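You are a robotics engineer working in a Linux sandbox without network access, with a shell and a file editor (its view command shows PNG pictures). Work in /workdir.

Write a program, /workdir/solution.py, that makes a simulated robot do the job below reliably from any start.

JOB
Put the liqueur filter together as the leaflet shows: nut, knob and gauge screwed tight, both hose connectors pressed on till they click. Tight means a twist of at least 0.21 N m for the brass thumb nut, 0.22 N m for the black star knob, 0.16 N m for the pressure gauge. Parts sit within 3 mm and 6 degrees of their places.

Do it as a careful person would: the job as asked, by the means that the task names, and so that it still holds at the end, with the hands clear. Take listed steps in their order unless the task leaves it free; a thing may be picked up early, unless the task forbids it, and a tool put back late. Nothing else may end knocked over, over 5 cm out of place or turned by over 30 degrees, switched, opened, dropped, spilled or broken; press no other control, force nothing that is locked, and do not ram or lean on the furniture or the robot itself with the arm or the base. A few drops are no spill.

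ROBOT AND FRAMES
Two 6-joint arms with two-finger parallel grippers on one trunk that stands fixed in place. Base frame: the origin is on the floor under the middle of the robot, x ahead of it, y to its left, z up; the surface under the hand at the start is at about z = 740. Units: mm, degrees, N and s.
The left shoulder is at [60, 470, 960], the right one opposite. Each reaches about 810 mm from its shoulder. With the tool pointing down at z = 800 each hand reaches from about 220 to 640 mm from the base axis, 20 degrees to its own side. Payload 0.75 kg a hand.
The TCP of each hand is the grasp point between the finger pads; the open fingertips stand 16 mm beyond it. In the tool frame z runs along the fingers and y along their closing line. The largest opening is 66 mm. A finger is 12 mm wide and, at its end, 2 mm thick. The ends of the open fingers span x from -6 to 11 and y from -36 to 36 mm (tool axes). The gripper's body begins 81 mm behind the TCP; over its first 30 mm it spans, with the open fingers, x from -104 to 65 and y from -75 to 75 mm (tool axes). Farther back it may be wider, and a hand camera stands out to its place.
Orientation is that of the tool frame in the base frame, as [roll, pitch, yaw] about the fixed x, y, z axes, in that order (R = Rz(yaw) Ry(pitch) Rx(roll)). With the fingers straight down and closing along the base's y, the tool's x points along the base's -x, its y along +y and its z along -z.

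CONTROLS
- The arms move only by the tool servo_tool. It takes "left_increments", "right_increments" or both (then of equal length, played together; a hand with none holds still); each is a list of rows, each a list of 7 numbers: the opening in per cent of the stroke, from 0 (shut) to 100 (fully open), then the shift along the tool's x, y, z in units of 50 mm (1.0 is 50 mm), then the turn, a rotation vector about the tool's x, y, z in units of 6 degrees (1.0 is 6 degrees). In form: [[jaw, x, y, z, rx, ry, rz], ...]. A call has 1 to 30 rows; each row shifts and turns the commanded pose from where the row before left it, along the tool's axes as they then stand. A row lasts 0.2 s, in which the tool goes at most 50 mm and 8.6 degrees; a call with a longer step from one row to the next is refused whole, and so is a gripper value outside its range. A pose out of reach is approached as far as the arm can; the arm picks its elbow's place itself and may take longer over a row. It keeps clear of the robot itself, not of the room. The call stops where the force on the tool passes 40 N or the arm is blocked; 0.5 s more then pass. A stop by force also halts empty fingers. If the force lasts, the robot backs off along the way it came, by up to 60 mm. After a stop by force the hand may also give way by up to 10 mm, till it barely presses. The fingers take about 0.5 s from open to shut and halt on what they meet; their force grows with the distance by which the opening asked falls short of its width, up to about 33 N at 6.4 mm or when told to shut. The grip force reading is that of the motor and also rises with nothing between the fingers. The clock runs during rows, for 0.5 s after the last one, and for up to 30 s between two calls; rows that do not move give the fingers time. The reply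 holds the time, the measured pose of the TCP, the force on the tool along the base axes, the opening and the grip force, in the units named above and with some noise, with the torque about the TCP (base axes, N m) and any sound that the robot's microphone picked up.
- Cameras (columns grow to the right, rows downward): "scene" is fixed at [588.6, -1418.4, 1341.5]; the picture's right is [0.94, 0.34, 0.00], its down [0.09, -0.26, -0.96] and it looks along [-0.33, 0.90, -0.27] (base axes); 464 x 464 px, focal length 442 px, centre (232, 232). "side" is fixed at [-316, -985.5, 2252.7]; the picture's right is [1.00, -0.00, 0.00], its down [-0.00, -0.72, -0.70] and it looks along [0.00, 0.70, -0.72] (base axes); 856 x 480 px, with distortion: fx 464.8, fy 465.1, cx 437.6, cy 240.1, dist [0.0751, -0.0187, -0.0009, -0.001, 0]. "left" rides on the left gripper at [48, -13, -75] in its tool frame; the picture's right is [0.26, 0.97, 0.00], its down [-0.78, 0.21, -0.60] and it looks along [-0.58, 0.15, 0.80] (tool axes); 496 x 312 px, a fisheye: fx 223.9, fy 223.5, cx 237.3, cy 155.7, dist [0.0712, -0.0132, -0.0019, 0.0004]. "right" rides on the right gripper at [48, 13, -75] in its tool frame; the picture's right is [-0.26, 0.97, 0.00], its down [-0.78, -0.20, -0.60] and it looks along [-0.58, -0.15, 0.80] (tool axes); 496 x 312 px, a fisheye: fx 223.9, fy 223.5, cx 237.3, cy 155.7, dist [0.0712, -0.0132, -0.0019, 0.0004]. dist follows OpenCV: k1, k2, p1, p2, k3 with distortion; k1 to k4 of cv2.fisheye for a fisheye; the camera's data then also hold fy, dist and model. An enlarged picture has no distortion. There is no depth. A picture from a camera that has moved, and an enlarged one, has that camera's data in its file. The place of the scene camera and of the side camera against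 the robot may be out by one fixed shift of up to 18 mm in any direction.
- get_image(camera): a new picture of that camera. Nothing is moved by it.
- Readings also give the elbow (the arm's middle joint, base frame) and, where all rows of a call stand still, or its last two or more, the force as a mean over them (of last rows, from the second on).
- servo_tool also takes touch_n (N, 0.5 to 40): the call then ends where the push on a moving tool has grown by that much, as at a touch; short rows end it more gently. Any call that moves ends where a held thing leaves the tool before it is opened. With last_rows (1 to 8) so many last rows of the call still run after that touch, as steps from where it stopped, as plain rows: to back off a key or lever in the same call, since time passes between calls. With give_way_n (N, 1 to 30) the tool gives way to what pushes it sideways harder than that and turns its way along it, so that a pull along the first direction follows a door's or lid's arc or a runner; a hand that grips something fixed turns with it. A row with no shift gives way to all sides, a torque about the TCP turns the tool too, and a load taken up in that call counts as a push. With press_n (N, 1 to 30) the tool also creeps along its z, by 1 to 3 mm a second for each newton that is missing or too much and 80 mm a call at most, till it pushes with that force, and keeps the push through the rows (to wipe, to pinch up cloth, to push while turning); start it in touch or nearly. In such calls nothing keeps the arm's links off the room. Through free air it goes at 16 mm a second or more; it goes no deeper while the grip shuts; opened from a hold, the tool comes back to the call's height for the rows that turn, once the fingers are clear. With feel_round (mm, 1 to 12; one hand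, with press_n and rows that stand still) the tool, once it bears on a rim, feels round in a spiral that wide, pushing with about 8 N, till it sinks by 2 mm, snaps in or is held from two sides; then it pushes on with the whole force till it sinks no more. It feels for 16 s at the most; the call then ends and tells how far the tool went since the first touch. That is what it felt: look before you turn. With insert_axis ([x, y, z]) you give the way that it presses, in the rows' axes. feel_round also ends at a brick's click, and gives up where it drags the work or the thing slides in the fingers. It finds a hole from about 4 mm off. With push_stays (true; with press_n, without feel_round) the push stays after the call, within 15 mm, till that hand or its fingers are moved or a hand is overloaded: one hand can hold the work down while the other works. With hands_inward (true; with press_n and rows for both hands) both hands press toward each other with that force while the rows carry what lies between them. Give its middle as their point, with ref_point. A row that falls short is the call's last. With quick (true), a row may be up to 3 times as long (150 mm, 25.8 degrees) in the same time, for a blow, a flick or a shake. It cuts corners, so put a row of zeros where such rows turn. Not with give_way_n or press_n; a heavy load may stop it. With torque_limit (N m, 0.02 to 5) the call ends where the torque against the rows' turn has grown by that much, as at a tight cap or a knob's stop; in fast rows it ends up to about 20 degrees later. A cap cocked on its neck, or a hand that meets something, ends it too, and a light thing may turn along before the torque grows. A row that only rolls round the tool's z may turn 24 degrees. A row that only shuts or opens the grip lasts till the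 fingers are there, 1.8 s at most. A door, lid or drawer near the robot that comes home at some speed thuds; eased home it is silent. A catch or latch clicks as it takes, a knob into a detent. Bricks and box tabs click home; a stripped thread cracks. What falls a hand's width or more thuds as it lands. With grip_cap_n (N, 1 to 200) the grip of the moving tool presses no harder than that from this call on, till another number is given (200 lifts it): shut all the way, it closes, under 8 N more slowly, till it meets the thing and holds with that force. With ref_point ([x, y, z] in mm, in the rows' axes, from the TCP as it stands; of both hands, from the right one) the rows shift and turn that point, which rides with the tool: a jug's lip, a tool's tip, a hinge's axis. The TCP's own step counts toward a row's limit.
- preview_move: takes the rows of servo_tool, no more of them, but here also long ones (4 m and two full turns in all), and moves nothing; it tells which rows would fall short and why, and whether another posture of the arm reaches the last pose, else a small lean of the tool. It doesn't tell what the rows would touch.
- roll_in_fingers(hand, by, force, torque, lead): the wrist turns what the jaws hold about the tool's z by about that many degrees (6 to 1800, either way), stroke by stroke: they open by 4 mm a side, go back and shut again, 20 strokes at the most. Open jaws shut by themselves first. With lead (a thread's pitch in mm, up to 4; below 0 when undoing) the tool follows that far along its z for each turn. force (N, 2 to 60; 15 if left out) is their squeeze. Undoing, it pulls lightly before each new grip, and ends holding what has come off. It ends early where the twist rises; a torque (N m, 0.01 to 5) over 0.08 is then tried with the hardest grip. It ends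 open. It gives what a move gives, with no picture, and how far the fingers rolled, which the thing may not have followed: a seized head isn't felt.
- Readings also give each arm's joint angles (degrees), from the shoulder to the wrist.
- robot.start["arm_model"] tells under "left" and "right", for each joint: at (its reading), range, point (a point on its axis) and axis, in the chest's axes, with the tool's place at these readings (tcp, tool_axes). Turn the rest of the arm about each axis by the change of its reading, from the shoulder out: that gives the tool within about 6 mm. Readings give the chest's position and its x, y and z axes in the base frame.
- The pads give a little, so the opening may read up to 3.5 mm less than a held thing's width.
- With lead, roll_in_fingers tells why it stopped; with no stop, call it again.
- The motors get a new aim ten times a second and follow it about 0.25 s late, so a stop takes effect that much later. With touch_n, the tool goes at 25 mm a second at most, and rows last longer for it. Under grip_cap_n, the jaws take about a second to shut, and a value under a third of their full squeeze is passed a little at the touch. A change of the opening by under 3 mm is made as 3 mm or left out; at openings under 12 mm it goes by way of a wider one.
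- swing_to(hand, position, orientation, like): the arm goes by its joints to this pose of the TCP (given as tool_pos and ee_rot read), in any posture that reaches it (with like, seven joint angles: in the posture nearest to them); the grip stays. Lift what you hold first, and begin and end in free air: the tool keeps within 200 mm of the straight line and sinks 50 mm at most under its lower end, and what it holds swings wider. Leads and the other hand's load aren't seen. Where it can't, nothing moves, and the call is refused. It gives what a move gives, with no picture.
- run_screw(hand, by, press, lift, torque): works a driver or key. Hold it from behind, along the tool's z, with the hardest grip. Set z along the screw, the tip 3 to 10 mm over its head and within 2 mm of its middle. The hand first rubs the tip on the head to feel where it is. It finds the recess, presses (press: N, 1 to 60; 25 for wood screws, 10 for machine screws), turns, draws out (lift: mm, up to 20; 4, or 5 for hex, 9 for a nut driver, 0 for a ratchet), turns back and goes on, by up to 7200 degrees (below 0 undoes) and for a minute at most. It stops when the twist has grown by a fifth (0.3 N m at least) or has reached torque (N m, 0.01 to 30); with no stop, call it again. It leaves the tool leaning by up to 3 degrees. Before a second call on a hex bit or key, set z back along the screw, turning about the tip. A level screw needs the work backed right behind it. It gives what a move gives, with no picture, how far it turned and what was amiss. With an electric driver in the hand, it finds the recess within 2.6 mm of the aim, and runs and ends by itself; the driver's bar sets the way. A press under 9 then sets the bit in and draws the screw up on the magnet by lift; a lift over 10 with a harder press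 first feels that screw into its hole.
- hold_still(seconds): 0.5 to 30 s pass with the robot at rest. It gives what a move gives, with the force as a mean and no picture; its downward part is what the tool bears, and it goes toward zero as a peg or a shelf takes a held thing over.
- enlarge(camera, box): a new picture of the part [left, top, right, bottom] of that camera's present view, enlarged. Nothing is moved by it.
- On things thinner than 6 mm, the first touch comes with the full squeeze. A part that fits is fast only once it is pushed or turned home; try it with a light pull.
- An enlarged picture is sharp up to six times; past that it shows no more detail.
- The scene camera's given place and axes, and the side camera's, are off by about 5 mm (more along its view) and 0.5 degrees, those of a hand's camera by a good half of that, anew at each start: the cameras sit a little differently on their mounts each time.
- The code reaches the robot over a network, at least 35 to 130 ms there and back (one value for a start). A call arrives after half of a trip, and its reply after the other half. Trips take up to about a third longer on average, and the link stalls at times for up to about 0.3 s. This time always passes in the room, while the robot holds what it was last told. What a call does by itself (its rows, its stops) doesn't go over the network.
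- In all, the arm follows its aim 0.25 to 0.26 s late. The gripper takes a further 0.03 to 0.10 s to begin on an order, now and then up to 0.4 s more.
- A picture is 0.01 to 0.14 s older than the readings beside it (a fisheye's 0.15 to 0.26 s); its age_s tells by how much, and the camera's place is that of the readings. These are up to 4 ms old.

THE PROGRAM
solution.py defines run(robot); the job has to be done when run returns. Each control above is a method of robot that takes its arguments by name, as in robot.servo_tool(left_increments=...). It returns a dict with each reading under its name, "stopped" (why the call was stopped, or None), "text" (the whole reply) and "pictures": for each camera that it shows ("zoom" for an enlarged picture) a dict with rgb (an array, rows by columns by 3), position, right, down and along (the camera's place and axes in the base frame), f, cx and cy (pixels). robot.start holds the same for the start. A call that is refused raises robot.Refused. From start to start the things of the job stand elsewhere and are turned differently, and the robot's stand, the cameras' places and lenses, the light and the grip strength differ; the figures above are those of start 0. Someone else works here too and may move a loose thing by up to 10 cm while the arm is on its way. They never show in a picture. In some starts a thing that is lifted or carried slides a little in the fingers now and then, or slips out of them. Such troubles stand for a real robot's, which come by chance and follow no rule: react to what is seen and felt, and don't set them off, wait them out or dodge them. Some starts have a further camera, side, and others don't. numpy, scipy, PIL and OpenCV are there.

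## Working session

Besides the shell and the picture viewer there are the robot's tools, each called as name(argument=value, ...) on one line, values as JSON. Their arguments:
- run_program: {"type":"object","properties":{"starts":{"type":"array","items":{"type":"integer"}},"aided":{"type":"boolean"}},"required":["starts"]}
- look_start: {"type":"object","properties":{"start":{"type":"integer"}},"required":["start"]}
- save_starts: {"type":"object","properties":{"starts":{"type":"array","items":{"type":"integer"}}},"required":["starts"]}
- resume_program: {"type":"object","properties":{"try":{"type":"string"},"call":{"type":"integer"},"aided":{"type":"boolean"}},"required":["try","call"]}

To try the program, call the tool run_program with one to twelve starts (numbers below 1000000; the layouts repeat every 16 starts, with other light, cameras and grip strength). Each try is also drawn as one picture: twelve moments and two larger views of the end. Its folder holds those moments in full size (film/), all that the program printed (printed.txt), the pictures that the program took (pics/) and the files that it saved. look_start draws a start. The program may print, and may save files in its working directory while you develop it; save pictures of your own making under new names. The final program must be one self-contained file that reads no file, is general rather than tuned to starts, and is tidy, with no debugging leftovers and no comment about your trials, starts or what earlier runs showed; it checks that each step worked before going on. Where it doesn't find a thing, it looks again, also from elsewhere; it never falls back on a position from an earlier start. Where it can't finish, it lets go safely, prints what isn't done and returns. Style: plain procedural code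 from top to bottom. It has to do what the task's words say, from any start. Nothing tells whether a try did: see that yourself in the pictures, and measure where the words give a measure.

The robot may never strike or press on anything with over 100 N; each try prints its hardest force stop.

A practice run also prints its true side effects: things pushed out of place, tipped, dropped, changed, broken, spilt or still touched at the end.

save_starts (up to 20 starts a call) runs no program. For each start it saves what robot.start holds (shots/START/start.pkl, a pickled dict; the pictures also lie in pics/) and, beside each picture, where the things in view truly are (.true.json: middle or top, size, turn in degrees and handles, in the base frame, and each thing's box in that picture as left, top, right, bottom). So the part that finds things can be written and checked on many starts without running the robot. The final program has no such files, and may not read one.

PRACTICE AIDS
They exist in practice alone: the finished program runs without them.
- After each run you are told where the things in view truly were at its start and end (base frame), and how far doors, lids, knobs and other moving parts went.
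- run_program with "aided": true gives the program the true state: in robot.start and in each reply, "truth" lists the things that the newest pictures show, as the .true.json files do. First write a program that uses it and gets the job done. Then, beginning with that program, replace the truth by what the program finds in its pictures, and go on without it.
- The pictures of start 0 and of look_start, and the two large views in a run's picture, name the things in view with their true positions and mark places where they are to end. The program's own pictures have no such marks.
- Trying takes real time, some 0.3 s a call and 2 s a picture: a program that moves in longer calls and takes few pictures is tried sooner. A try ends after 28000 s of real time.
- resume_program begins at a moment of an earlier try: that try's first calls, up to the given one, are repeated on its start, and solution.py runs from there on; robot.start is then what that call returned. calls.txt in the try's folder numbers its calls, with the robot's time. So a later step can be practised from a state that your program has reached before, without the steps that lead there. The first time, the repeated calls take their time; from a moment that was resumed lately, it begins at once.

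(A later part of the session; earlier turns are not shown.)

```bash
cd /workdir; cat runs/025_start32/log.txt | cut -c1-200 | sed -e "s/{'stops so far.*//" | tail -n +150 | head -190
```

```text
PLAN pressure gauge left lean 30.0 z23.0 open 60 cost 2.4 stop None
  219 323s l travel<close_in<take r13 T[  25.  -171.   107.5] F[-3.  4.  1.] Tz-0.01 w59.4  
LOOK pressure gauge m0.49 s0.69 moved[-0.1  1.   0. ] err[6.9 4.7 0. ] tilt 0.3/0 true on base [  53.7 -189.5   25. ]
  221 325s l glide<close_in<take r6 T[  43.6 -178.3   55. ] F[-4.  4.  1.] Tz-0.01 w59.4  
LOOK pressure gauge m0.49 s0.73 moved[-0.3 -0.1 -0.2] err[ 6.6  4.6 -0.1] tilt 0.4/0 true on base [  53.7 -189.5   25. ]
  223 326s l glide<close_in<take r6 T[  52.5 -185.8   45.4] F[-4.  5.  1.] Tz0.03 w59.4  
  224 328s l settle<close_in<take r3 T[  51.7 -186.8   44. ] F[-2.  2.  1.] Tz-0.03 w59.4  
  225 329s l settle<close_in<take r2 T[  51.8 -187.    43.3] F[ 1. -1.  0.] Tz-0.03 w59.4  
  226 330s l set_jaw<take<fetch r4 T[  51.2 -187.7   43.3] F[0. 0. 0.] Tz0.03 w38.2  
  227 332s l glide<take<fetch r7 P[  51.9 -190.4   14.5] F[ 3. -4. -2.] Tz-0.02 w38.2  
  228 334s l glide<rise<take r6 P[  50.9 -189.3   48. ] F[ 0.  0. -2.] Tz0.03 w38.2  
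HAND True m0.39 s0.79 G[ 6.4  0.3 17.8] ax[-0.5  -0.01 -0.87] err[ 7.2  5.  -0.3] tilt 1.1/1 true on base [  50.8 -190.1   64. ]
  231 339s l travel<hover<fetch r18 P[57.  86.8 95. ] F[-3.  1. -0.] Tz-0.03 w38.0  
BASE (array([448.6, 114.3, 739.9]), np.float64(-10.2), array([0., 0.])) ([442.0, 110.0, 819.0], -10.0)
  233 340s l travel<hover<fetch r5 P[64.5 28.6 57.6] F[-3.  2. -0.] Tz0.01 w38.0  
HAND True m0.35 s0.68 G[ 7.9  0.3 20. ] ax[-0.5  -0.   -0.86] err[ 6.   5.2 -1. ] tilt 0.6/0 true on base [65.2 27.7 72. ]
  235 342s l glide<thread_on<put_on r4 P[66.6 31.8 49.4] F[ 1. -0.  0.] Tz0.00 w38.0  
  236 343s l glide<line_up<thread_on r4 P[66.9 33.7 41.2] F[1. 0. 0.] Tz-0.03 w38.0  
  237 344s l settle<line_up<thread_on r2 P[66.1 32.7 41.2] F[ 0. -0.  0.] Tz0.01 w38.0  
  238 345s l settle<line_up<thread_on r2 P[66.1 32.7 41.2] F[ 1. -1. -0.] Tz-0.02 w38.0  
  239 346s l settle<line_up<thread_on r2 P[65.9 31.3 41.7] F[ 0. -0. -0.] Tz-0.01 w38.0  
  240 347s l settle<line_up<thread_on r2 P[65.4 30.7 41.4] F[1. 0. 0.] Tz0.00 w38.0  
  241 348s l settle<line_up<thread_on r2 P[65.2 31.5 40.1] F[0. 1. 1.] Tz-0.03 w38.0  
  242 349s l settle<line_up<thread_on r2 P[65.2 31.5 40.1] F[-1.  1.  1.] Tz-0.06 w38.0  
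  243 350s l settle<line_up<thread_on r2 P[67.4 33.3 39.6] F[-0.  0.  0.] Tz-0.01 w38.0  
  244 352s l creep<thread_on<put_on r11 P[67.4 31.8 34.9] F[-0.  1.  1.] Tz-0.01 w38.0 row 9 (left hand): the force on the tool changed  
  245 357s l feel_for_hole<thread_on<put_on r3 P[66.6 31.5 29.2] F[-3.  2.  7.] Tz0.01 w38.0 row 3 (left hand): it sank and bears again, or is {'the left tool went since the first touch': [-1.6, 1.4, 
TRUE pressure gauge [65.6 30.9 31. ] tilt 0 yaw -61.0 base [443.0, 110.0, 819.0] -10.0
H 29.56992322820804
  247 359s l set_jaw<let_go<deliver r3 T[63.8 34.7 66.7] F[-0.  0.  1.] Tz-0.03 w48.9  
  248 360s l glide<rise<let_go r5 T[ 62.4  36.  102.7] F[-0.  0. -2.] Tz0.00 w48.9  
TRUE pressure gauge [65.6 30.9 31. ] tilt 0 yaw -61.0 base [443.0, 110.0, 819.0] -10.0
STATE gauge call 249
TURN left 0 318.0 453.0
  250 365s l travel<reach_round r19 T[ 65.5  30.3 125.1] F[-5.  4. -0.] Tz0.05 w56.1  
BASE (array([448.5, 114.4, 740.4]), np.float64(-10.3), array([ 0., -0.])) ([443.0, 110.0, 819.0], -10.0)
  252 366s l glide<reach_round r5 T[65.2 30.9 87.1] F[ 0. -0.  1.] Tz-0.00 w56.1  
SEEN [65.62 32.13 29.4 ] 0.6790052446840856
  254 368s l glide r7 T[67.7 32.2 61. ] F[0. 0. 1.] Tz-0.02 w56.1  
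  255 370s l turn r6 T[65.5 34.2 56.1] F[ 0.  0. -0.] Tz0.02 w56.1  
  256 372s l settle r3 T[65.5 33.7 58.1] F[ 4. -2. -1.] Tz-0.00 w56.1  
  257 373s l settle r3 T[66.2 33.  61.1] F[ 4. -3. -1.] Tz0.02 w56.1  
  258 374s l set_jaw r3 T[65.7 33.2 61.2] F[ 5. -3. -0.] Tz0.02 w38.6  
  259 375s l creep r3 T[65.7 33.2 61.2] F[ 4. -2. -1.] Tz0.07 w38.6  
  260 379s l turn r12 T[65.4 32.3 61.1] F[-1.  3. -3.] Tz-0.08 w38.4  
TOTAL 134.52585744220778 [-0.34  0.05  0.08]
TRUE pressure gauge [66.  30.7 30. ] tilt 0 yaw 164.0 base [442.0, 111.0, 819.0] -9.0
  262 380s l set_jaw r3 T[65.7 33.3 60.9] F[ 1. -1. -2.] Tz-0.05 w48.5  
  263 382s l creep r3 T[65.3 33.4 60.9] F[ 0. -0. -2.] Tz-0.02 w48.5  
  264 384s l turn r7 T[64.5 33.6 61.5] F[-0. -0. -1.] Tz0.05 w48.5  
  265 385s l settle r2 T[65.2 33.5 61.5] F[-1.  1. -1.] Tz0.03 w48.5  
  266 386s l settle r2 T[66.8 31.7 61.6] F[ 3. -2. -0.] Tz0.01 w48.5  
  267 387s l settle r2 T[65.8 31.6 61.6] F[ 2. -1. -2.] Tz0.03 w48.5  
  268 388s l set_jaw r3 T[64.9 31.5 61.4] F[ 2. -1. -0.] Tz0.02 w38.2  
  269 389s l creep r3 T[64.9 31.5 61.4] F[ 3. -1.  2.] Tz0.01 w38.2  
  270 393s l turn r12 T[63.3 35.  61.1] F[-3.  3.  0.] Tz-0.11 w38.2  
TOTAL 268.1916956414542 [0.06 0.12 0.11]
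TRUE pressure gauge [67.  30.9 29. ] tilt 0 yaw 31.0 base [442.0, 111.0, 819.0] -9.0
  272 395s l set_jaw r3 T[65.  33.1 61.1] F[-1.  0. -1.] Tz-0.06 w49.4  
  273 396s l creep r3 T[64.5 33.3 61.1] F[-1. -0. -1.] Tz0.00 w49.4  
  274 398s l turn r7 T[66.3 32.8 63.4] F[ 1. -0. -1.] Tz0.02 w49.4  
  275 399s l settle r3 T[67.5 32.8 64.7] F[-4.  3.  0.] Tz0.05 w49.4  
  276 400s l settle r3 T[66.5 32.6 60.5] F[0. 0. 1.] Tz0.01 w49.4  
  277 402s l set_jaw r3 T[64.9 31.9 60.4] F[-1.  1.  5.] Tz0.07 w38.4  
  278 403s l creep r3 T[64.9 31.9 60.4] F[-2.  2.  4.] Tz0.09 w38.4  
  279 407s l turn r12 T[63.9 34.4 59.3] F[-2.  4.  9.] Tz-0.07 w38.4  
TOTAL 402.57646883121606 [0.15 0.04 0.07]
TRUE pressure gauge [67.  30.9 29. ] tilt 0 yaw -102.0 base [442.0, 111.0, 819.0] -9.0
  281 409s l set_jaw r3 T[65.9 32.7 58.6] F[ 1. -0.  2.] Tz0.02 w49.4  
  282 410s l creep r3 T[64.6 33.5 58.4] F[-2.  1.  1.] Tz-0.02 w49.4  
  283 412s l turn r7 T[64.2 33.  58.4] F[-1.  2.  0.] Tz0.04 w49.4  
  284 413s l settle r3 T[64.8 32.5 58.3] F[ 0. -1. -1.] Tz0.04 w49.4  
  285 414s l settle r3 T[65.3 31.2 60.1] F[ 0. -0. -1.] Tz-0.07 w49.4  
  286 415s l settle r2 T[65.7 30.8 61.1] F[ 2. -2. -2.] Tz-0.05 w49.4  
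  287 416s l settle r2 T[66.3 32.6 61.7] F[-0.  1. -1.] Tz-0.02 w49.4  
  288 418s l set_jaw r3 T[65.2 32.2 61.7] F[-1.  0. -0.] Tz-0.05 w38.2  
  289 419s l creep r3 T[65.2 32.2 61.7] F[ 0. -2. -1.] Tz-0.04 w38.2  
  290 422s l turn r12 T[64.3 34.  61.1] F[-3.  1.  0.] Tz-0.11 w38.2  
TOTAL 536.8622069992525 [ 0.08 -0.14  0.11]
TRUE pressure gauge [66.4 32.  28. ] tilt 0 yaw 124.0 base [442.0, 111.0, 819.0] -10.0
  292 424s l set_jaw r3 T[67.  32.7 61.2] F[ 2. -1. -1.] Tz-0.05 w49.4  
  293 425s l creep r3 T[66.1 33.2 61.6] F[ 1. -0. -1.] Tz0.01 w49.4  
  294 427s l turn r7 T[67.9 32.2 63.9] F[ 3. -2.  0.] Tz-0.00 w49.4  
  295 428s l settle r3 T[64.2 32.2 60.2] F[ 2. -1. -0.] Tz0.04 w49.4  
  296 429s l settle r2 T[64.6 32.8 60.1] F[-1.  1. -0.] Tz0.02 w49.4  
  297 430s l settle r2 T[65.8 31.8 60.1] F[ 1. -2.  1.] Tz0.01 w49.4  
  298 432s l set_jaw r3 T[65.1 31.9 60.2] F[ 2. -1.  4.] Tz-0.02 w38.2  
  299 433s l creep r3 T[65.2 31.8 60.1] F[ 0. -0.  8.] Tz-0.09 w38.2  
  300 436s l turn r12 T[64.1 34.6 59.3] F[-4.  4.  6.] Tz-0.05 w38.2  
TOTAL 671.3445805588279 [-0.04  0.04  0.05]
TRUE pressure gauge [66.4 32.  28. ] tilt 0 yaw -10.0 base [442.0, 111.0, 819.0] -10.0
  302 437s l set_jaw r3 T[64.3 34.4 58.4] F[-4.  3.  1.] Tz-0.06 w49.4  
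  303 438s l creep r3 T[64.9 34.3 59.5] F[-4.  2.  0.] Tz-0.03 w49.4  
  304 440s l turn r7 T[66.1 33.5 59.3] F[-1.  1.  0.] Tz0.07 w49.4  
  305 442s l settle r2 T[65.3 32.8 59.2] F[-1.  1. -1.] Tz0.07 w49.4  
  306 443s l set_jaw r3 T[65.1 32.8 59.1] F[ 1. -1.  4.] Tz0.08 w38.4  
  307 444s l creep r3 T[65.1 32.8 59.1] F[ 2. -0.  8.] Tz0.07 w38.4  
  308 449s l turn r12 T[64.8 34.  58.8] F[-4.  3.  1.] Tz-0.04 w38.4  
TOTAL 804.9262345613046 [-0.2   0.44  0.04]
TRUE pressure gauge [66.4 32.  27. ] tilt 0 yaw -144.0 base [442.0, 111.0, 819.0] -10.0
  310 450s l set_jaw r3 T[65.2 33.6 58.6] F[-3.  2.  1.] Tz-0.07 w49.4  
  311 451s l creep r3 T[64.8 33.8 58.5] F[-4.  3.  0.] Tz-0.07 w49.4  
  312 453s l turn r7 T[64.2 34.7 57.8] F[-4.  2.  0.] Tz0.01 w49.4  
  313 454s l settle r3 T[66.  32.6 62.5] F[-4.  3. -0.] Tz0.05 w49.4  
  314 456s l set_jaw r3 T[65.1 32.1 62.8] F[-4.  3.  0.] Tz-0.03 w37.8  
  315 457s l creep r3 T[65.4 32.  62.7] F[-9.  6.  2.] Tz-0.05 w37.8  
  316 461s l turn r12 T[64.5 33.9 62.3] F[-6.  5.  3.] Tz-0.08 w37.8  
TOTAL 939.1925660933298 [ 0.22 -0.12  0.08]
TRUE pressure gauge [66.4 32.  27. ] tilt 0 yaw 82.0 base [442.0, 111.0, 819.0] -10.0
  318 462s l set_jaw r3 T[68.5 31.9 62.1] F[-2.  1.  1.] Tz-0.03 w48.9  
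  319 464s l creep r3 T[68.5 31.9 62.1] F[-0.  1. -0.] Tz-0.05 w48.9  
  320 466s l turn r7 T[68.  31.3 64.7] F[-1.  2. -0.] Tz0.02 w48.9  
  321 467s l settle r3 T[66.5 31.9 59.7] F[ 3. -2. -0.] Tz0.03 w48.9  
  322 468s l set_jaw r3 T[65.4 31.4 59.6] F[ 2. -1.  1.] Tz-0.00 w38.4  
  323 469s l creep r3 T[65.3 31.3 59.6] F[ 3. -2.  3.] Tz-0.01 w38.4  
  324 475s l turn r12 T[63.7 34.4 58.9] F[ 1. -2.  2.] Tz0.27 w38.4 row 12 (left hand): the torque grew by the amount 
TOTAL 1067.1539752420986 [-0.05  0.04 -0.27]
TRUE pressure gauge [66.4 32.  26. ] tilt 0 yaw -45.0 base [442.0, 111.0, 819.0] -10.0
  326 476s l turn r2 T[63.7 34.4 58.9] F[1. 0. 3.] Tz-0.25 w38.4  
323.50736675920757 [-0.05 -0.05  0.25]
  327 477s l turn r2 T[63.8 34.5 58.9] F[ 0. -0.  2.] Tz-0.32 w38.4  
320.58715119523134 [ 0.   -0.02  0.32]
TRUE pressure gauge [66.4 32.  26. ] tilt 0 yaw -49.0 base [442.0, 111.0, 819.0] -10.0
  329 478s l set_jaw r3 T[63.9 34.4 58.9] F[ 1. -1.  0.] Tz-0.04 w49.4  
  330 480s l glide<rise r6 T[ 61.6  35.9 114.5] F[-0. -0. -2.] Tz0.03 w49.4  
```

```bash
cd /workdir; cat dev/src/s5_parts.py dev/src/s8_carry.py dev/src/s9_fit.py
```

```text
# ---------------------------------------------------------------- the loose parts

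BOARD, LOOK, LET_GO = 9.0, 65.0, 9.0
BOARDS = [((125, 120), []), ((125, 85), [(x, y) for x in (-82, 82) for y in (-40, 40)])]


def lathe(rims, walls, solids):
    """A round part's edges: rims (z, radius), walls (z0, z1, r0, r1) and solids (z0, z1, radius)."""
    return shape_of([(0, 0, *rim) for rim in rims], [(0, 0, *wall) for wall in walls], (), [(0, 0, *s) for s in solids])


def knob_shape():
    shape = lathe((), (), [(5.9, 17.8, 17.1), (17.8, 20.8, 14.4)])
    lobes = 1 + 0.05 * np.cos(np.radians(36 * np.arange(60)))
    rims = [circle(r * lobes, z, 60) for z, r in ((5.9, 18.05), (17.8, 18.0), (20.8, 15.2))]
    shape.points = np.vstack(rims)
    shape.tangents = np.vstack([unit(np.roll(rim, -1, 0) - np.roll(rim, 1, 0)) for rim in rims])
    return shape


def washer_skin(height, inner, outer):
    faces = [(z, inner + share * (outer - inner), facing, None) for z, facing in ((height, 90), (0, -90)) for share in (0.3, 0.75)]
    return faces + [(height / 2, outer, 0, None)]


# bulk: round sections (z0, z1, radius). skin: rings (z, radius, upward slant of the normal, colour if not the part's own).
# signs: patches of colour that give it away (colour, height over the table, radius, z in the part).
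# holds: (z, width, offset from the axis, least and most lean, cost). drops: by how much it may be let go above its place.
# regrip: z and width of the hold by which it is screwed or pressed home. tight: the twist that it needs.
RING = Bag(name="ring", shape=lathe([(7.5, 29.6), (8, 24.3), (0.5, 23.65)], [], []), bulk=[(0, 8, 30)],
           skin=washer_skin(8, 24, 30), signs=[(None, 12, 30, 4)], two_sided=True, drops=range(8, 17, 2),
           holds=[(z, 6, side * 27, 0, 50, cost) for z, cost in ((6.5, 0), (8.0, 1), (9.5, 4)) for side in (1, -1)])
DISC = Bag(name="disc", shape=lathe([(9.7, 21.8), (0.3, 21.8), (10, 6.45)], [(1, 9, 21.85, 21.85)], [(0, 9.7, 21.75)]), bulk=[(0, 10, 22)],
           skin=washer_skin(10, 6.4, 22), signs=[(None, 15, 22, 7)], two_sided=True, drops=range(2, 71, 6),
           holds=[(6.5, 44, 0, 0, 50, 0), (8.0, 44, 0, 0, 50, 0.5), (9.5, 44, 0, 0, 50, 2)])
NUT = Bag(name="nut", shape=lathe([(13, 15.7), (13, 6.4), (0.7, 16)], [(1, 12, 16, 16)], [(0, 12.8, 15.7)]), bulk=[(0, 13, 16)],
          skin=washer_skin(13, 6.4, 16), signs=[(None, 17, 16, 9)], two_sided=True, drops=(4,),
          holds=[(7.5, 32, 0, 0, 50, 0), (10.0, 32, 0, 0, 50, 0.5)], regrip=(10.0, 32), tight=0.21)
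BELL = Bag(name="bell", shape=lathe([(110.2, 13.9), (110.4, 3.6), (95.7, 13.9), (91, 28.5), (0.5, 28.4)], [(96, 110, 13.9, 13.9), (1, 90, 28.4, 28.4)],
                                    [(90, 110.2, 13.9), (0.5, 92.5, 28.3)]), bulk=[(0, 92, 28.6), (92, 111, 14)],
           skin=[(111, 10, 90, "steel"), (107, 14, 0, "steel"), (100, 14, 0, "steel"), (94, 19, 75, "steel"), (92, 26, 60, "steel")]
           + [(z, 28.6, 0, "glass") for z in (16, 36, 56, 76)] + [(2.5, 28.6, 0, "steel")],
           signs=[("steel", 104, 28, 96), ("glass", 34, 32, 48)], two_sided=False, drops=(0,),
           holds=[(103.0, 28, 0, 0, 30, 0), (105.5, 28, 0, 0, 60, 0.5), (62.0, 57, 0, 55, 135, 3)])
KNOB = Bag(name="knob", shape=knob_shape(), bulk=[(0, 6, 13), (6, 21, 19)],
           skin=[(21, 6, 90, None), (21, 14, 80, None), (16, 18, 0, None), (8, 18, 0, None), (5.7, 16, -90, None), (0, 8, -90, "brass")],
           signs=[(None, 22, 18, 14)], two_sided=False, drops=(4,),
           holds=[(12.0, 35.5, 0, 0, 135, 0), (15.0, 35.5, 0, 0, 50, 0.5)], regrip=(14.0, 36.5), tight=0.22)
GAUGE = Bag(name="gauge", shape=lathe([(31.8, 17.75), (31.1, 19.45), (15.5, 19.9), (0, 9.9)], [(15.5, 30, 19.85, 19.85), (0, 15, 9.9, 9.9)],
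                                      [(15.5, 31.1, 19.6), (0, 15.5, 9.9)]), bulk=[(0, 15, 10), (15, 32, 20)],
            skin=[(32, 9, 90, "steel"), (32, 16.5, 90, "steel"), (32, 18, 90, "steel"), (25, 20, 5, "steel"), (3, 10, -25, "brass"), (9, 10, -35, "brass")],
            signs=[("white", 36, 19, 30), ("brass", 24, 10, 6)], two_sided=False, drops=(4,),
            holds=[(23.0, 40, 0, 0, 135, 0), (27.0, 40, 0, 0, 60, 0.5)], regrip=(25.0, 40), tight=0.16)
PLUG = Bag(name="plug", shape=lathe([(0, 10.9), (0, 7.1), (22, 8), (45, 4.0), (45, 2.9)],
                                    [(0, 19, 10.9, 10.9), (19, 22, 10.9, 8), (24, 31, 5.3, 4.1), (31, 38, 5.3, 4.1), (38, 45, 5.3, 4.1)],
                                    [(0, 19, 10.9), (19, 22, 8), (22, 45, 4.1)]), bulk=[(0, 20, 11), (20, 45, 5)],
           skin=[(2, 10.9, 0, None), (10, 10.9, 0, None), (17, 10.9, 0, None), (21, 8.5, 60, None)] + [(z, 4, 0, "steel") for z in (28, 35, 42)],
           signs=[(None, 18, 12, 10)], two_sided=False, drops=(0,),
           holds=[(11.0, 22, 0, 0, 135, 0), (14.0, 22, 0, 0, 65, 0.5)], regrip=(28.0, 10))


def list_parts():
    """The parts in the leaflet's order, each with its place on the base and the height from which it goes on."""
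    rows = [("red seal ring", RING, "coral", (0, 0, PLATE), ROD_TOP + 12)]
    for k, colour in enumerate(("sky", "brown", "sky", "yellow", "sky", "white", "sky")):
        name = "blue spacer disc" if colour == "sky" else colour + " filter pad"
        rows.append((name, DISC, colour, (0, 0, BOSS + 10 * k), ROD_TOP + 12))
    rows += [("brass thumb nut", NUT, "brass", (0, 0, BOSS + 70), ROD_TOP + 12),
             ("clear filter bell", BELL, "steel", (0, 0, PLATE + 8), ROD_TOP + 12),
             ("black star knob", KNOB, "black", (0, 0, PLATE + 119), ROD_TOP + 12),
             ("pressure gauge", GAUGE, "white", (*STUD, PLATE), PLATE + 35)]
    rows += [(colour + " hose connector", PLUG, colour, (*NIPPLE[colour], PLATE), PLATE + 35) for colour in NIPPLE]
    return [Bag(name=name, kind=kind, colour=colour, place=np.array(place, float), hover=hover, T=None, fitted=False)
            for name, kind, colour, place, hover in rows]
# ---------------------------------------------------------------- taking and bringing a part

def body(part, T=None):
    return carry(part.T if T is None else T, surface(part.kind.bulk))


def move_base(T):
    S.base = base_pose(*T[:2, 3], bearing(T[:, 0]))
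    for part in S.parts:
        if part.fitted:
            part.T = S.base @ upright(part.at)


def rise(arm, by, pace=25.0):
    """Straight up, or as far up as the arm gets."""
    here = tool(arm)
    for share in (1, 0.75, 0.5, 0.25):
        if slack(joints_for(arm, shifted(here, share * by * UP))) > -2:
            return glide(arm, shifted(here, share * by * UP), pace)


def find_again(part, near):
    """Looks for a part round about a place, and then all over the table."""
    part.T, pics = None, []
    if near is not None:
        marks = np.array([[near[0] + dx, near[1] + dy, TABLE] for dx in (-100, 0, 100) for dy in (-100, 0, 100)])
        for _ in range(2):
            arm = look_down_on(marks, 230, S.arms, [pic.T[:3, 3] for pic in pics])
            if arm:
                pics.append(closeup(arm, marks, 25))
        cover_known(pics)
    if not (pics and adopt(part, [seen for seen in search(pics, part, near) if seen.merit > 0.28])):
        pics = overlook()
        cover_known(pics)
        if not adopt(part, search(pics, part, seeds=6)):
            raise Trouble("it was not found")


def look_closely(arm, part):
    """The part's pose as the hand sees it from close by, if it is still there."""
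    pic = closeup(arm, body(part), 14)
    cover_known([pic], part)
    level = turned(part.T, swing(part.T[:3, 2], UP), middle_of(part))
    seen = best_rest([pic], part, rested(part, (level if angle(part.T[:3, 2], UP) < 4 else part.T)[None]))
    if seen.score < 0.6:
        starts = poses_at([pic], part, middle_of(part), part.kind.bulk[-1][1] / 2)
        rival = best_rest([pic], part, starts) if len(starts) else seen
        seen = rival if rival.merit > 1.2 * seen.merit else seen
    if seen.merit < 0.18:
        return None
    return fit([pic], part.kind.shape, seen.T, (1.5, 1, 0.7), (0.5, 0.5, 3, 3, 3, 1.5)).T


def holding(arm, grip):
    return grip.width - 5.5 < arm.width < grip.width + 4.5 and arm.width > 1.2


def look_in_hand(arm):
    """Measures how the held part sits between the fingers."""
    part = arm.held
    pic = closeup(arm, body(part, tool(arm) @ arm.G), 10)
    pic.T, centre = eye(arm), np.array([2.0, 0, 12])
    starts = [shifted(turned(arm.G, about_y(tip), centre), [x, 0, z]) for tip, x, z in
              ((0, 0, 0), (0, 3, 0), (0, -3, 0), (0, 0, 4), (10, 0, 0), (-10, 0, 0), (22, 0, 0), (-22, 0, 0))]
    best = None
    for k, G in enumerate(starts):
        seen = fit_part([pic], part, G, (3, 2, 1.5, 1, 0.7), (1.0, 5, 1.0, 3, 1.0, 1.5))
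        if best is None or seen.merit > best.merit * 1.05:
            best = seen
    if best.merit > 0.1:
        arm.G = best.T
    return best.merit > 0.1


def let_go(arm, width, up):
    arm.held = None
    set_jaw(arm, width + LET_GO)
    rise(arm, up)


def nearest_turn(part, T, G, like):
    """The tool pose that holds a part at T and is most like a given one."""
    poses = around(T, G, np.arange(0, 360, 60.0 if part.kind is KNOB else 1.0))
    return poses[(poses[:, :3, :3] * like[:3, :3]).sum((1, 2)).argmax()]


def close_in(part, grip, way):
    """Brings the open fingers round a part, looking twice on the way. Tells whether it still was where it had been."""
    arm, goal, before = grip.arm, way.T, part.T
    take_turn(arm)
    arm.jaw = way.opening
    travel(arm, backed(goal, LOOK), rest=3)
    for back in (18, 0):
        now = look_closely(arm, part)
        if now is None or length(middle_of(part, now) - middle_of(part, before)) > 9 or angle(now[:3, 2], before[:3, 2]) > 9:
            glide(arm, backed(goal, LOOK))
            part.T = now
            if now is None:
                find_again(part, middle_of(part, before))
            return False
        part.T = now
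        goal = shifted(nearest_turn(part, now, grip.G, goal), -1.3 * (part.kind in (RING, DISC)) * now[:3, 2])
        glide(arm, backed(goal, back), 25 if back else 7, rest=3)
    settle(arm, goal, 1.0, high=1.2)
    return True


def take(part):
    """Picks a part up. Gives the plan for carrying it."""
    shunned = []
    for _ in range(7):
        if part.T is None:
            find_again(part, None)
        plan = plan_carry(part, shunned)
        grip, arm = plan.grip, plan.grip.arm
        if not close_in(part, grip, plan.ways[0]):
            continue
        set_jaw(arm, 0, 4)
        if holding(arm, grip):
            arm.held, arm.G = part, inverse(tool(arm)) @ part.T
            arm.G[1, 3] = grip.G[1, 3]
            glide(arm, shifted(tool(arm), 12 * UP), 6, free=False)
            rise(arm, 43, 15)
            if holding(arm, grip):
                look_in_hand(arm)
                return plan
        arm.held = None
        set_jaw(arm, plan.ways[0].opening)
        glide(arm, backed(tool(arm), LOOK))
        shunned.append((arm.name, grip.lean))
    raise Trouble("it could not be picked up")


def viewpoint_near(arm, T):
    """A pose like T from which the base shows past the fingers and what they hold."""
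    view = photo(arm)
    if arm.held:
        cover_part([view], arm.held, view.tool @ arm.G)
    shifts = np.vstack([circle(far, up, 1 + far / 8) for far in range(0, 200, 28) for up in (0, 30)])
    poses, room = shifted(T, shifts), surroundings(arm.held)
    marks = carry(S.base, [[x, y, PLATE] for x in (-88, -60, 0, 60, 88) for y in (-55, -28, 55)])
    cost = 12 * np.maximum(0.75 - clear_view(arm, poses, marks, view), 0) + length(shifts) / 70 + strain(joints_for(arm, poses))
    cost += 20 * (clearance(arm, room, poses, arm.width, arm.width) < 10)
    if arm.held:
        cost += 20 * (load_clearance(room, arm.held.kind, poses @ arm.G) < 8)
    return poses[cost.argmin()]


def sight_base(arm):
    """The base's pose as the hand sees it from where it is, if it is still there."""
    pic = closeup(arm, carry(S.base, [[x, y, PLATE] for x in (-90, 90) for y in (-58, 58)]))
    for part in S.parts:
        if part.T is not None or part is arm.held:
            cover_part([pic], part, tool(arm) @ arm.G if part is arm.held else part.T)
    shape = base_shape(True, S.stack, S.bell_on)
    seen = fit([pic], shape, S.base, (5, 3, 2, 1.5, 1, 0.7), (0.3, 0.3, 1.5, 4, 4, 1.0))
    if seen.score < 0.3 or seen.count < 25:
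        return None
    move_base(seen.T)
    return seen.T


def lower(arm, goal, touch=4.0, pace=4.0):
    """Goes down to a pose till something is felt. Tells how far short of it the hand stays."""
    for _ in range(3):
        before = tool(arm)[2, 3]
        stopped = glide(arm, goal, pace, free=False, touch_n=touch)
        if not stopped or before - tool(arm)[2, 3] < 1.0:
            break
    return tool(arm)[2, 3] - goal[2, 3]


def put_down(arm, grip, stop):
    part = arm.held
    way = way_to_put(stop, 40, grip, arm.G, surroundings(part))
    if way is None:
        raise Trouble("no way was found to put it down")
    travel(arm, shifted(way.T, 40 * UP))
    glide(arm, shifted(way.T, 8 * UP), 12)
    settle(arm, shifted(way.T, 8 * UP), 1.5)
    lower(arm, shifted(way.T, -2 * UP), 3, 2)
    part.T = stop
    let_go(arm, grip.width, 45)


def hover(arm, grip):
    """Brings the held part over its place. Gives the tool's pose for each height of the part there, and the drop."""
    part = arm.held
    way = way_to_fit(part, grip, arm.G, surroundings(part))
    if way is None:
        return None
    x, y, z = part.place
    over = shifted(way.T, (part.hover - z - way.drop) * UP)
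    travel(arm, viewpoint_near(arm, over), rest=3)
    base = sight_base(arm)
    if base is None:
        raise Trouble("the base is gone")
    travel(arm, over)
    if not holding(arm, grip):
        raise Trouble("it slipped out of the fingers")
    look_in_hand(arm)
    poses = around(base @ upright([x, y, 0]), arm.G, np.arange(0, 360, 1.0))
    level = poses[(poses[:, :3, :3] * way.T[:3, :3]).sum((1, 2)).argmax()]
    return Bag(at=lambda height: shifted(level, height * base[:3, 2]), drop=way.drop, base=base)


def line_up(arm, goal, mouth=0.0, within=0.7):
    """Brings the held part's hole, at that height in the part, truly to where the goal has it."""
    glide(arm, goal, 10)
    settle(arm, goal, within, carry(arm.G, mouth * UP), 3.0, UP)
# ---------------------------------------------------------------- putting a part in its place

def height(arm, site):
    """How high the held part is over the base's underside."""
    return carry(inverse(site.base), (tool(arm) @ arm.G)[:3, 3])[2]


def thread_on(arm, site, top, mouth=0.0):
    """Gets the held part's hole over a pin, which it meets at that height: by feel, if it doesn't slip on at once."""
    if height(arm, site) > top + 16:
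        glide(arm, site.at(top + 12), 12)
    line_up(arm, site.at(top + 4), mouth)
    creep(arm, (top - 10 - height(arm, site)) * UP, 1.3, touch_n=7)
    if height(arm, site) > top - 3.5:
        feel_for_hole(arm)
    if height(arm, site) > top - 2.5:
        raise Trouble("it did not go on")


def slide_down(arm, site, to):
    """Lowers the held part along its pin to a height, or till it bears on something."""
    lower(arm, site.at(to), 9)
    return height(arm, site) - to


def put_on(arm, site):
    """Brings the held part down on its pin."""
    kind, seat = arm.held.kind, arm.held.place[2]
    if kind is RING:
        glide(arm, site.at(seat + site.drop + 14), 15)
        line_up(arm, site.at(seat + site.drop + 5), within=0.5)
        creep(arm, (seat + site.drop - 3 - height(arm, site)) * UP, 1.0, touch_n=6)
    elif kind in (DISC, NUT):
        line_up(arm, site.at(ROD_TOP + 5), within=1.2)
        if slide_down(arm, site, SHOULDER + 12) > 15:
            thread_on(arm, site, ROD_TOP)
            slide_down(arm, site, SHOULDER + 12)
        thread_on(arm, site, SHOULDER)
        slide_down(arm, site, seat + site.drop)
    elif kind is BELL:
        slide_down(arm, site, BOSS + 95)
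        line_up(arm, site.at(BOSS + 88), within=1.0)
        if slide_down(arm, site, ROD_TOP - 84) > 15:
            thread_on(arm, site, BOSS + 70)
            slide_down(arm, site, ROD_TOP - 84)
        thread_on(arm, site, ROD_TOP - 96, 96)
        slide_down(arm, site, seat - 2)
    else:
        thread_on(arm, site, ROD_TOP if kind is KNOB else PLATE + 12)


def see_on_pin(arm, part, heights):
    """A part's pose on the base, looked for at several heights of its pin."""
    starts = [S.base @ upright([*part.place[:2], z]) for z in heights]
    pic = closeup(arm, np.vstack([body(part, T) for T in starts]), 10)
    seen = max((fit_part([pic], part, T, (3, 2, 1.5, 1, 0.7), (3, 3, 8, 2, 2, 3)) for T in starts), key=lambda seen: seen.merit)
    return seen.T if seen.merit > 0.15 else None


# ---------------------------------------------------------------- screwing and pressing

def plan_turning(part):
    """The grip with which a part on its thread is best turned, the run of headings and the way in."""
    room, T, best = surroundings(part), S.base @ upright(part.place), None
    for lean in (0, 8, -8, 16, -16, 24, -24, 34, -34, 45, -45):
        for arm in S.arms:
            if best is None or best.cost > abs(lean) / 6 + 2 * bool(lean):
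                grip = grip_at(arm, *part.kind.regrip, lean, ahead=abs(lean) / 20)
                first, last = turning_arc(arm, room, T, grip.G, grip.width)
                way = last - first > 20 and way_in(grip, room, around(T, grip.G, np.arange(first, last + 1, 3)))
                cost = abs(lean) / 6 + 2 * bool(lean) + 250 / (last - first - 12) if way else np.inf
                if cost < (best.cost if best else np.inf):
                    best = Bag(grip=grip, first=first, last=last, way=way, cost=cost)
    if best is None:
        raise Trouble("no way was found to turn it")
    return best


def way_in(grip, room, poses):
    return best_way(grip, room, poses, lambda poses: [backed(poses, back) for back in (0, 12, 30, LOOK)], ((16, 3, 0), (LET_GO, 2, 2)))


def reach_round(part, grip, way):
    """Brings the open fingers round a part on its pin. Gives the part's pose as the hand sees it."""
    arm, seat = grip.arm, part.place[2]
    take_turn(arm)
    arm.jaw = way.opening
    before = S.base
    travel(arm, backed(way.T, LOOK), rest=3)
    sight_base(arm)
    goal = S.base @ inverse(before) @ way.T
    glide(arm, backed(goal, 25), rest=3)
    T = see_on_pin(arm, part, (seat, seat + 4, seat + 8))
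    if T is None:
        raise Trouble("it isn't on its pin")
    return goal, T


def turn(arm, grip, degrees, pace, **options):
    """Turns the hand clockwise, as seen from above, about the axis of the part between its fingers."""
    here, steps = tool(arm), np.linspace(0, degrees, int(abs(degrees) / pace) + 2)[1:]
    if grip.lean == 0:
        return send(arm, [arm.aim @ pose(about_z(step), 0) for step in steps], **options)
    centre = carry(here, grip.G[:3, 3])
    return follow(arm, [joints_for(arm, turned(here, about_z(-step), centre)) for step in steps], rest=0, free=False, **options)
```

```bash
cd /workdir; cat dev/t_h.py dev/t_common.py dev/devhooks.py
```

```text
def deliver(part):
    grip,site=fetch(part); arm=grip.arm
    put_on(arm,site); true_on_base(part); h=height(arm,site); log('H',h)
    placed(part,h if hasattr(part.kind,'regrip') else None); let_go(arm,grip.width,max(40,part.hover-h)); true_on_base(part)
    if part.kind is DISC: S.stack+=10
    if part.kind is BELL: S.bell_on=True
def run(robot):
    record(); prepare(robot)
    for part in S.parts[12:]:
        deliver(part)
        room=surroundings(part); T=part.T
        b=cheapest([grip_at(a,*PLUG.regrip,l) for l in (0,10,-10,20,-20,30,-30,45) for a in S.arms],lambda g:way_in(g,room,around(T,g.G)))
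        grip=b.grip; arm=grip.arm; log('REGRIP',arm.name,grip.lean)
        goal,T=reach_round(part,grip,b.ways[0]); log('SEEN',carry(inverse(S.base),T[:3,3]),angle(T[:3,2],UP)); shot('pin',PLUG.shape,T)
        goal=nearest_turn(part,upright(carry(T,UP*28)-UP*28),grip.G,goal); glide(arm,goal,7); settle(arm,goal,1.); set_jaw(arm,0,4); true_on_base(part)
        for f in (6,10,14,18,22,26,28,28,28):
            bear(arm,f); log(arm.torque,S.reply.get('sound'),[k for k in S.reply if not k.startswith(('left','right','chest'))]); true_on_base(part)
            if 'click' in S.reply['text']: log(S.reply['text'][-200:]); break
        relax(arm); true_on_base(part); set_jaw(arm,20); glide(arm,backed(goal,50)); true_on_base(part)
    part=S.parts[11]; deliver(part); save_state('gauge')
    plan=plan_turning(part); grip=plan.grip; arm=grip.arm; log('TURN',arm.name,grip.lean,plan.first,plan.last)
    goal,T=reach_round(part,grip,plan.way); log('SEEN',carry(inverse(S.base),T[:3,3]),angle(T[:3,2],UP)); shot('pin',GAUGE.shape,T)
    seat=pose(S.base[:3,:3],[*carry(T,UP*25)[:2],S.base[2,3]+part.place[2]])
    head=lambda:plan.first+(bearing((inverse(seat)@tool(arm)@grip.G)[:3,0])-plan.first+10)%360-10
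    goal=nearest_turn(part,seat,grip.G,goal); glide(arm,goal,7); total=0
    for k in range(24):
        turn(arm,grip,head()-plan.last,8 if grip.lean else 22); settle(arm,around(seat,grip.G,np.array([plan.last]))[0],1.)
        set_jaw(arm,0,3); creep(arm,-3*UP); h=head()
        st=turn(arm,grip,h-plan.first,6 if grip.lean else 12,torque_limit=.1); total+=h-head(); log('TOTAL',total,arm.torque); true_on_base(part)
        if st:
            for n in range(8):
                turn(arm,grip,3,3); log(head(),arm.torque)
                if abs(arm.torque@tool(arm)[:3,2])>.3: break
            true_on_base(part)
            if n<7: break
        set_jaw(arm,grip.width+LET_GO); creep(arm,3*UP)
    set_jaw(arm,grip.width+LET_GO); rise(arm,60)
def start(robot):
    begin(Counted(robot)); S.fixed={k:{a:b for a,b in v.items() if a!='rgb'} for k,v in robot.start['pictures'].items()}
    S.truth0=robot.start.get('truth')
def ball(p,r): return p+r*np.r_[np.eye(3),-np.eye(3)]
def where(*names):
    T=peek(S.base[:3,3]+UP*80,110)
    for t in T:
        if any(n in t['name'] for n in names): log('   truth',t['name'],t['centre'],t['yaw'],t['tilt'])
def prepare(robot):
    start(robot); find_base([(430,0),(430,130),(430,-130)]); calibrate(); survey(overlook())
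    log('SURVEY',S.reply['t'],[(p.colour,None if p.T is None else tuple(middle_of(p).round().tolist())) for p in S.parts]); save_state('sv'); trace()
def true_on_base(part):
    T=peek(S.base[:3,3]+UP*80,110) or []; B=[t for t in T if t['name']=='filter base']; c=[t for t in T if t['name']==part.name]
    if B and c:
        M=inverse(base_pose(*B[0]['centre'][:2],B[0]['yaw'])); t=min(c,key=lambda t:length(carry(M,t['centre'])-part.place-UP*5))
        log('TRUE',part.name,(carry(M,t['centre'])-UP*part.kind.bulk[-1][1]/2).round(1),'tilt',t['tilt'],'yaw',t['yaw'],'base',B[0]['centre'],B[0]['yaw'])
    else: log('TRUE',part.name,'not seen')
def fetch(part):
    while True:
        plan=take(part); arm=plan.grip.arm
        if plan.stop is None: return plan.grip,hover(arm,plan.grip)
        put_down(arm,plan.grip,plan.stop)
def placed(part,z=None):
    part.fitted=True; part.at=part.place.copy()
    if z is not None: part.at[2]=z
    move_base(S.base)
def do_washer(part):
    grip,site=fetch(part); arm=grip.arm; z=part.place[2]+site.drop
    if part.kind is RING:
        glide(arm,site.at(z+14),15); line_up(arm,site.at(z+5))
        lower(arm,site.at(z),3,2)
    else:
        line_up(arm,site.at(ROD_TOP+5),within=.8); lower(arm,site.at(SHOULDER+5)); line_up(arm,site.at(SHOULDER+4))
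        log('short',lower(arm,site.at(z)))
    true_on_base(part)
    placed(part); let_go(arm,grip.width,part.hover-z); true_on_base(part)
    if part.kind is DISC: S.stack+=10
    p=closeup(arm,body(part),14); shot('after',part.kind.shape,part.T)
import pickle, time, os
np.set_printoptions(suppress=True, precision=2, linewidth=200)
def log(*a): print(*a, file=open('log.txt','a'))
def truth(name, reply=None):
    return [t for t in (reply or S.robot.start)['truth'] if t['name'] == name]
def slim(pic):
    return {k: (v.name if k == 'arm' else v) for k, v in vars(pic).items() if k not in ('soft', 'covered', 'tone')}
class Counted:
    def __init__(s, robot, n=0): s.r, s.n, s.start = robot, n, robot.start
    def __getattr__(s, k):
        f = getattr(s.r, k)
        if k == 'Refused': return f
        def g(*a, **o):
            s.n += 1
            s.last = f(*a, **o)
            return s.last
        return g
def save_state(tag):
    d = {k: v for k, v in vars(S).items() if k not in ('robot', 'last')}
    pickle.dump((d, S.robot.n), open('state_%s.pkl' % tag, 'wb')); log('STATE', tag, 'call', S.robot.n)
def load_state(robot, path):
    d, n = pickle.load(open('/workdir/runs/' + path, 'rb')); vars(S).update(d); S.robot = Counted(robot, n)
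    for p, q in zip(S.parts, list_parts()): p.kind, p.place, p.hover = q.kind, q.place, q.hover
KEPT = []
def keep(tag, pic, **more):
    n = len(KEPT); KEPT.append(tag)
    pickle.dump(dict(slim(pic), tag=tag, fix=pic.arm.fix.copy(), mount=pic.arm.mount, truth=S.reply.get('truth'), **more), open('k%03d_%s.pkl' % (n, tag), 'wb'))
    return pic
def say(tag, arm):
    r = S.reply
    log(tag, 'n', S.robot.n, 't', r['t'], 'stop', r['stopped'], 'pos', tool(arm)[:3, 3], 'F', arm.force, 'T', arm.torque, 'w', arm.width, 'g', r[arm.name + '_gripper_force'],
        {k: v for k, v in r.items() if not k.startswith(('left', 'right', 'chest')) and k not in ('t', 'stopped', 'text', 'pictures', 'truth', 'arm_model')} or '')
def peek(point, half=60, cam='scene'):
    c = S.fixed[cam]; d = np.array(point, float) - c['position']; z = d @ c['along']
    u, v, h = c['cx'] + c['f'] * (d @ c['right']) / z, c['cy'] + c['f'] * (d @ c['down']) / z, max(c['f'] * half / z, 25)
    r = S.robot.enlarge(camera=cam, box=[int(u - h), int(v - h), int(u + h), int(v + h)])
    return r.get('truth')
import sys as _sys
def _chain():
    f=_sys._getframe(2); names=[]
    while f and len(names)<4:
        n=f.f_code.co_name
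        if n not in ('follow','w','run','<module>'): names.append(n)
        if n=='run': break
        f=f.f_back
    return '<'.join(names[:3])
def truth_of(part,near):
    c=[t for t in (S.reply.get('truth') or []) if t['name']==part.name]
    return min(c,key=lambda t:length(t['centre']-near)) if c else None
def trace():
    G=globals(); s0=send
    def w(arm,aims,**o):
        r=s0(arm,aims,**o); R=S.reply; T=tool(arm)
        more={k:v for k,v in R.items() if not k.startswith(('left','right','chest')) and k not in ('t','stopped','text','pictures','truth','arm_model')}
        loc=carry(inverse(S.base),(T@arm.G if arm.held else T)[:3,3]) if S.base is not None else T[:3,3]
        log(f"  {S.robot.n} {R['t']:.0f}s {arm.name[0]} {_chain()} r{len(aims)} {'P' if arm.held else 'T'}{loc.round(1)} F{arm.force.round(0)} Tz{arm.torque@T[:3,2]:.2f} w{arm.width}",(r or '')[:60].replace('stopped in ',''),{k:v for k,v in more.items() if not k.startswith('stopped')} or '')
        return r
    G['send']=w
    c0=closeup
    def c(arm,points,margin=6):
        p=c0(arm,points,margin); S.last=p; S.tr=S.robot.last.get('truth') or []; S.lastn=S.robot.n; return p
    G['closeup']=c
    def wrap_(name,after):
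        f0=G[name]
        def w(*a,**k):
            r=f0(*a,**k); after(r,*a); return r
        G[name]=w
    def err(part,T):
        c=[t for t in S.tr if t['name']==part.name]; B=[t for t in S.tr if t['name']=='filter base']
        if not c: return ''
        t=min(c,key=lambda t:length(t['centre']-middle_of(part,T))); out=f"err{(middle_of(part,T)-t['centre']).round(1)} tilt {angle(T[:3,2],UP):.1f}/{t['tilt']}"
        if B: out+=f" true on base {carry(inverse(base_pose(*B[0]['centre'][:2],B[0]['yaw'])),t['centre']).round(1)}"
        return out
    def shot(tag,shape,T):
        p=S.last; im=np.ascontiguousarray(np.clip(p.rgb*1.2,0,255).astype(np.uint8))
        if T is not None:
            for u in outline(p,shape,T)[1]: cv2.circle(im,(int((u[0]-.5)*16),int((u[1]-.5)*16)),12,(0,255,0),-1,cv2.LINE_AA,4)
        cv2.imwrite('o%04d_%s.jpg'%(S.lastn,tag),im[...,::-1])
        pickle.dump(dict(pic=dict(slim(p),rgb=cv2.imencode('.png',p.rgb)[1]),arm=dict(vars(p.arm),open_view=None,held=p.arm.held and S.parts.index(p.arm.held) if 0 else None),T=T,truth=S.tr,base=S.base,boards=S.boards,stack=S.stack,bell=S.bell_on,
            parts=[q.T for q in S.parts],held=[k for k,q in enumerate(S.parts) if q is p.arm.held]),open('o%04d_%s.p'%(S.lastn,tag),'wb'))
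    G['shot']=shot; G['err']=err
    f0=fit_part; best=[0,0,0]
    def fp(*a):
        r=f0(*a)
        if best[2]!=S.robot.n: best[:]=0,0,S.robot.n
        if r.merit>best[0]: best[:2]=r.merit,r.score
        return r
    G['fit_part']=fp; G['BEST']=best
    def a1(r,arm,part): log(f'LOOK {part.name} m{best[0]:.2f} s{best[1]:.2f}', 'GONE' if r is None else f'moved{(middle_of(part,r)-middle_of(part)).round(1)} '+err(part,r)); shot('look',part.kind.shape,r)
    wrap_('look_closely',a1)
    def a2(r,arm): log(f'HAND {r} m{best[0]:.2f} s{best[1]:.2f} G{middle_of(arm.held,arm.G).round(1)} ax{arm.G[:3,2].round(3)}',err(arm.held,tool(arm)@arm.G)); shot('hand',arm.held.kind.shape,arm.G)
    wrap_('look_in_hand',a2)
    def a3(r,arm):
        B=[t for t in S.tr if t['name']=='filter base']
        log('BASE',None if r is None else (r[:3,3].round(1),round(bearing(r[:,0]),1),r[:2,2].round(3)),B and (B[0]['centre'],B[0]['yaw'])); shot('base',base_shape(True,S.stack,S.bell_on),r)
    wrap_('sight_base',a3)
    def a4(r,part,*a): log(f"PLAN {part.name} {r.grip.arm.name} lean {r.grip.lean} z{r.grip.z} open {r.ways[0].opening} cost {r.cost:.1f} stop {None if r.stop is None else (r.stop[:3,3].round(),r.stop[:3,2].round(1))}")
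    wrap_('plan_carry',a4)
JL=[]
def record():
    G=globals(); s0=send
    def w(arm,aims,**o):
        q0,a0=arm.q.copy(),backward(arm,arm.aim); r=s0(arm,aims,**o)
        JL.append(dict(arm=arm.name,q0=q0,a0=a0,aims=backward(arm,np.array(aims)),q=arm.q.copy(),stop=r,held=arm.held and arm.held.kind.name,t=S.reply['t'],F=arm.force,T=arm.torque,o=o,chain=_chain()))
        pickle.dump(JL,open('joints.pkl','wb')); return r
    G['send']=w
```

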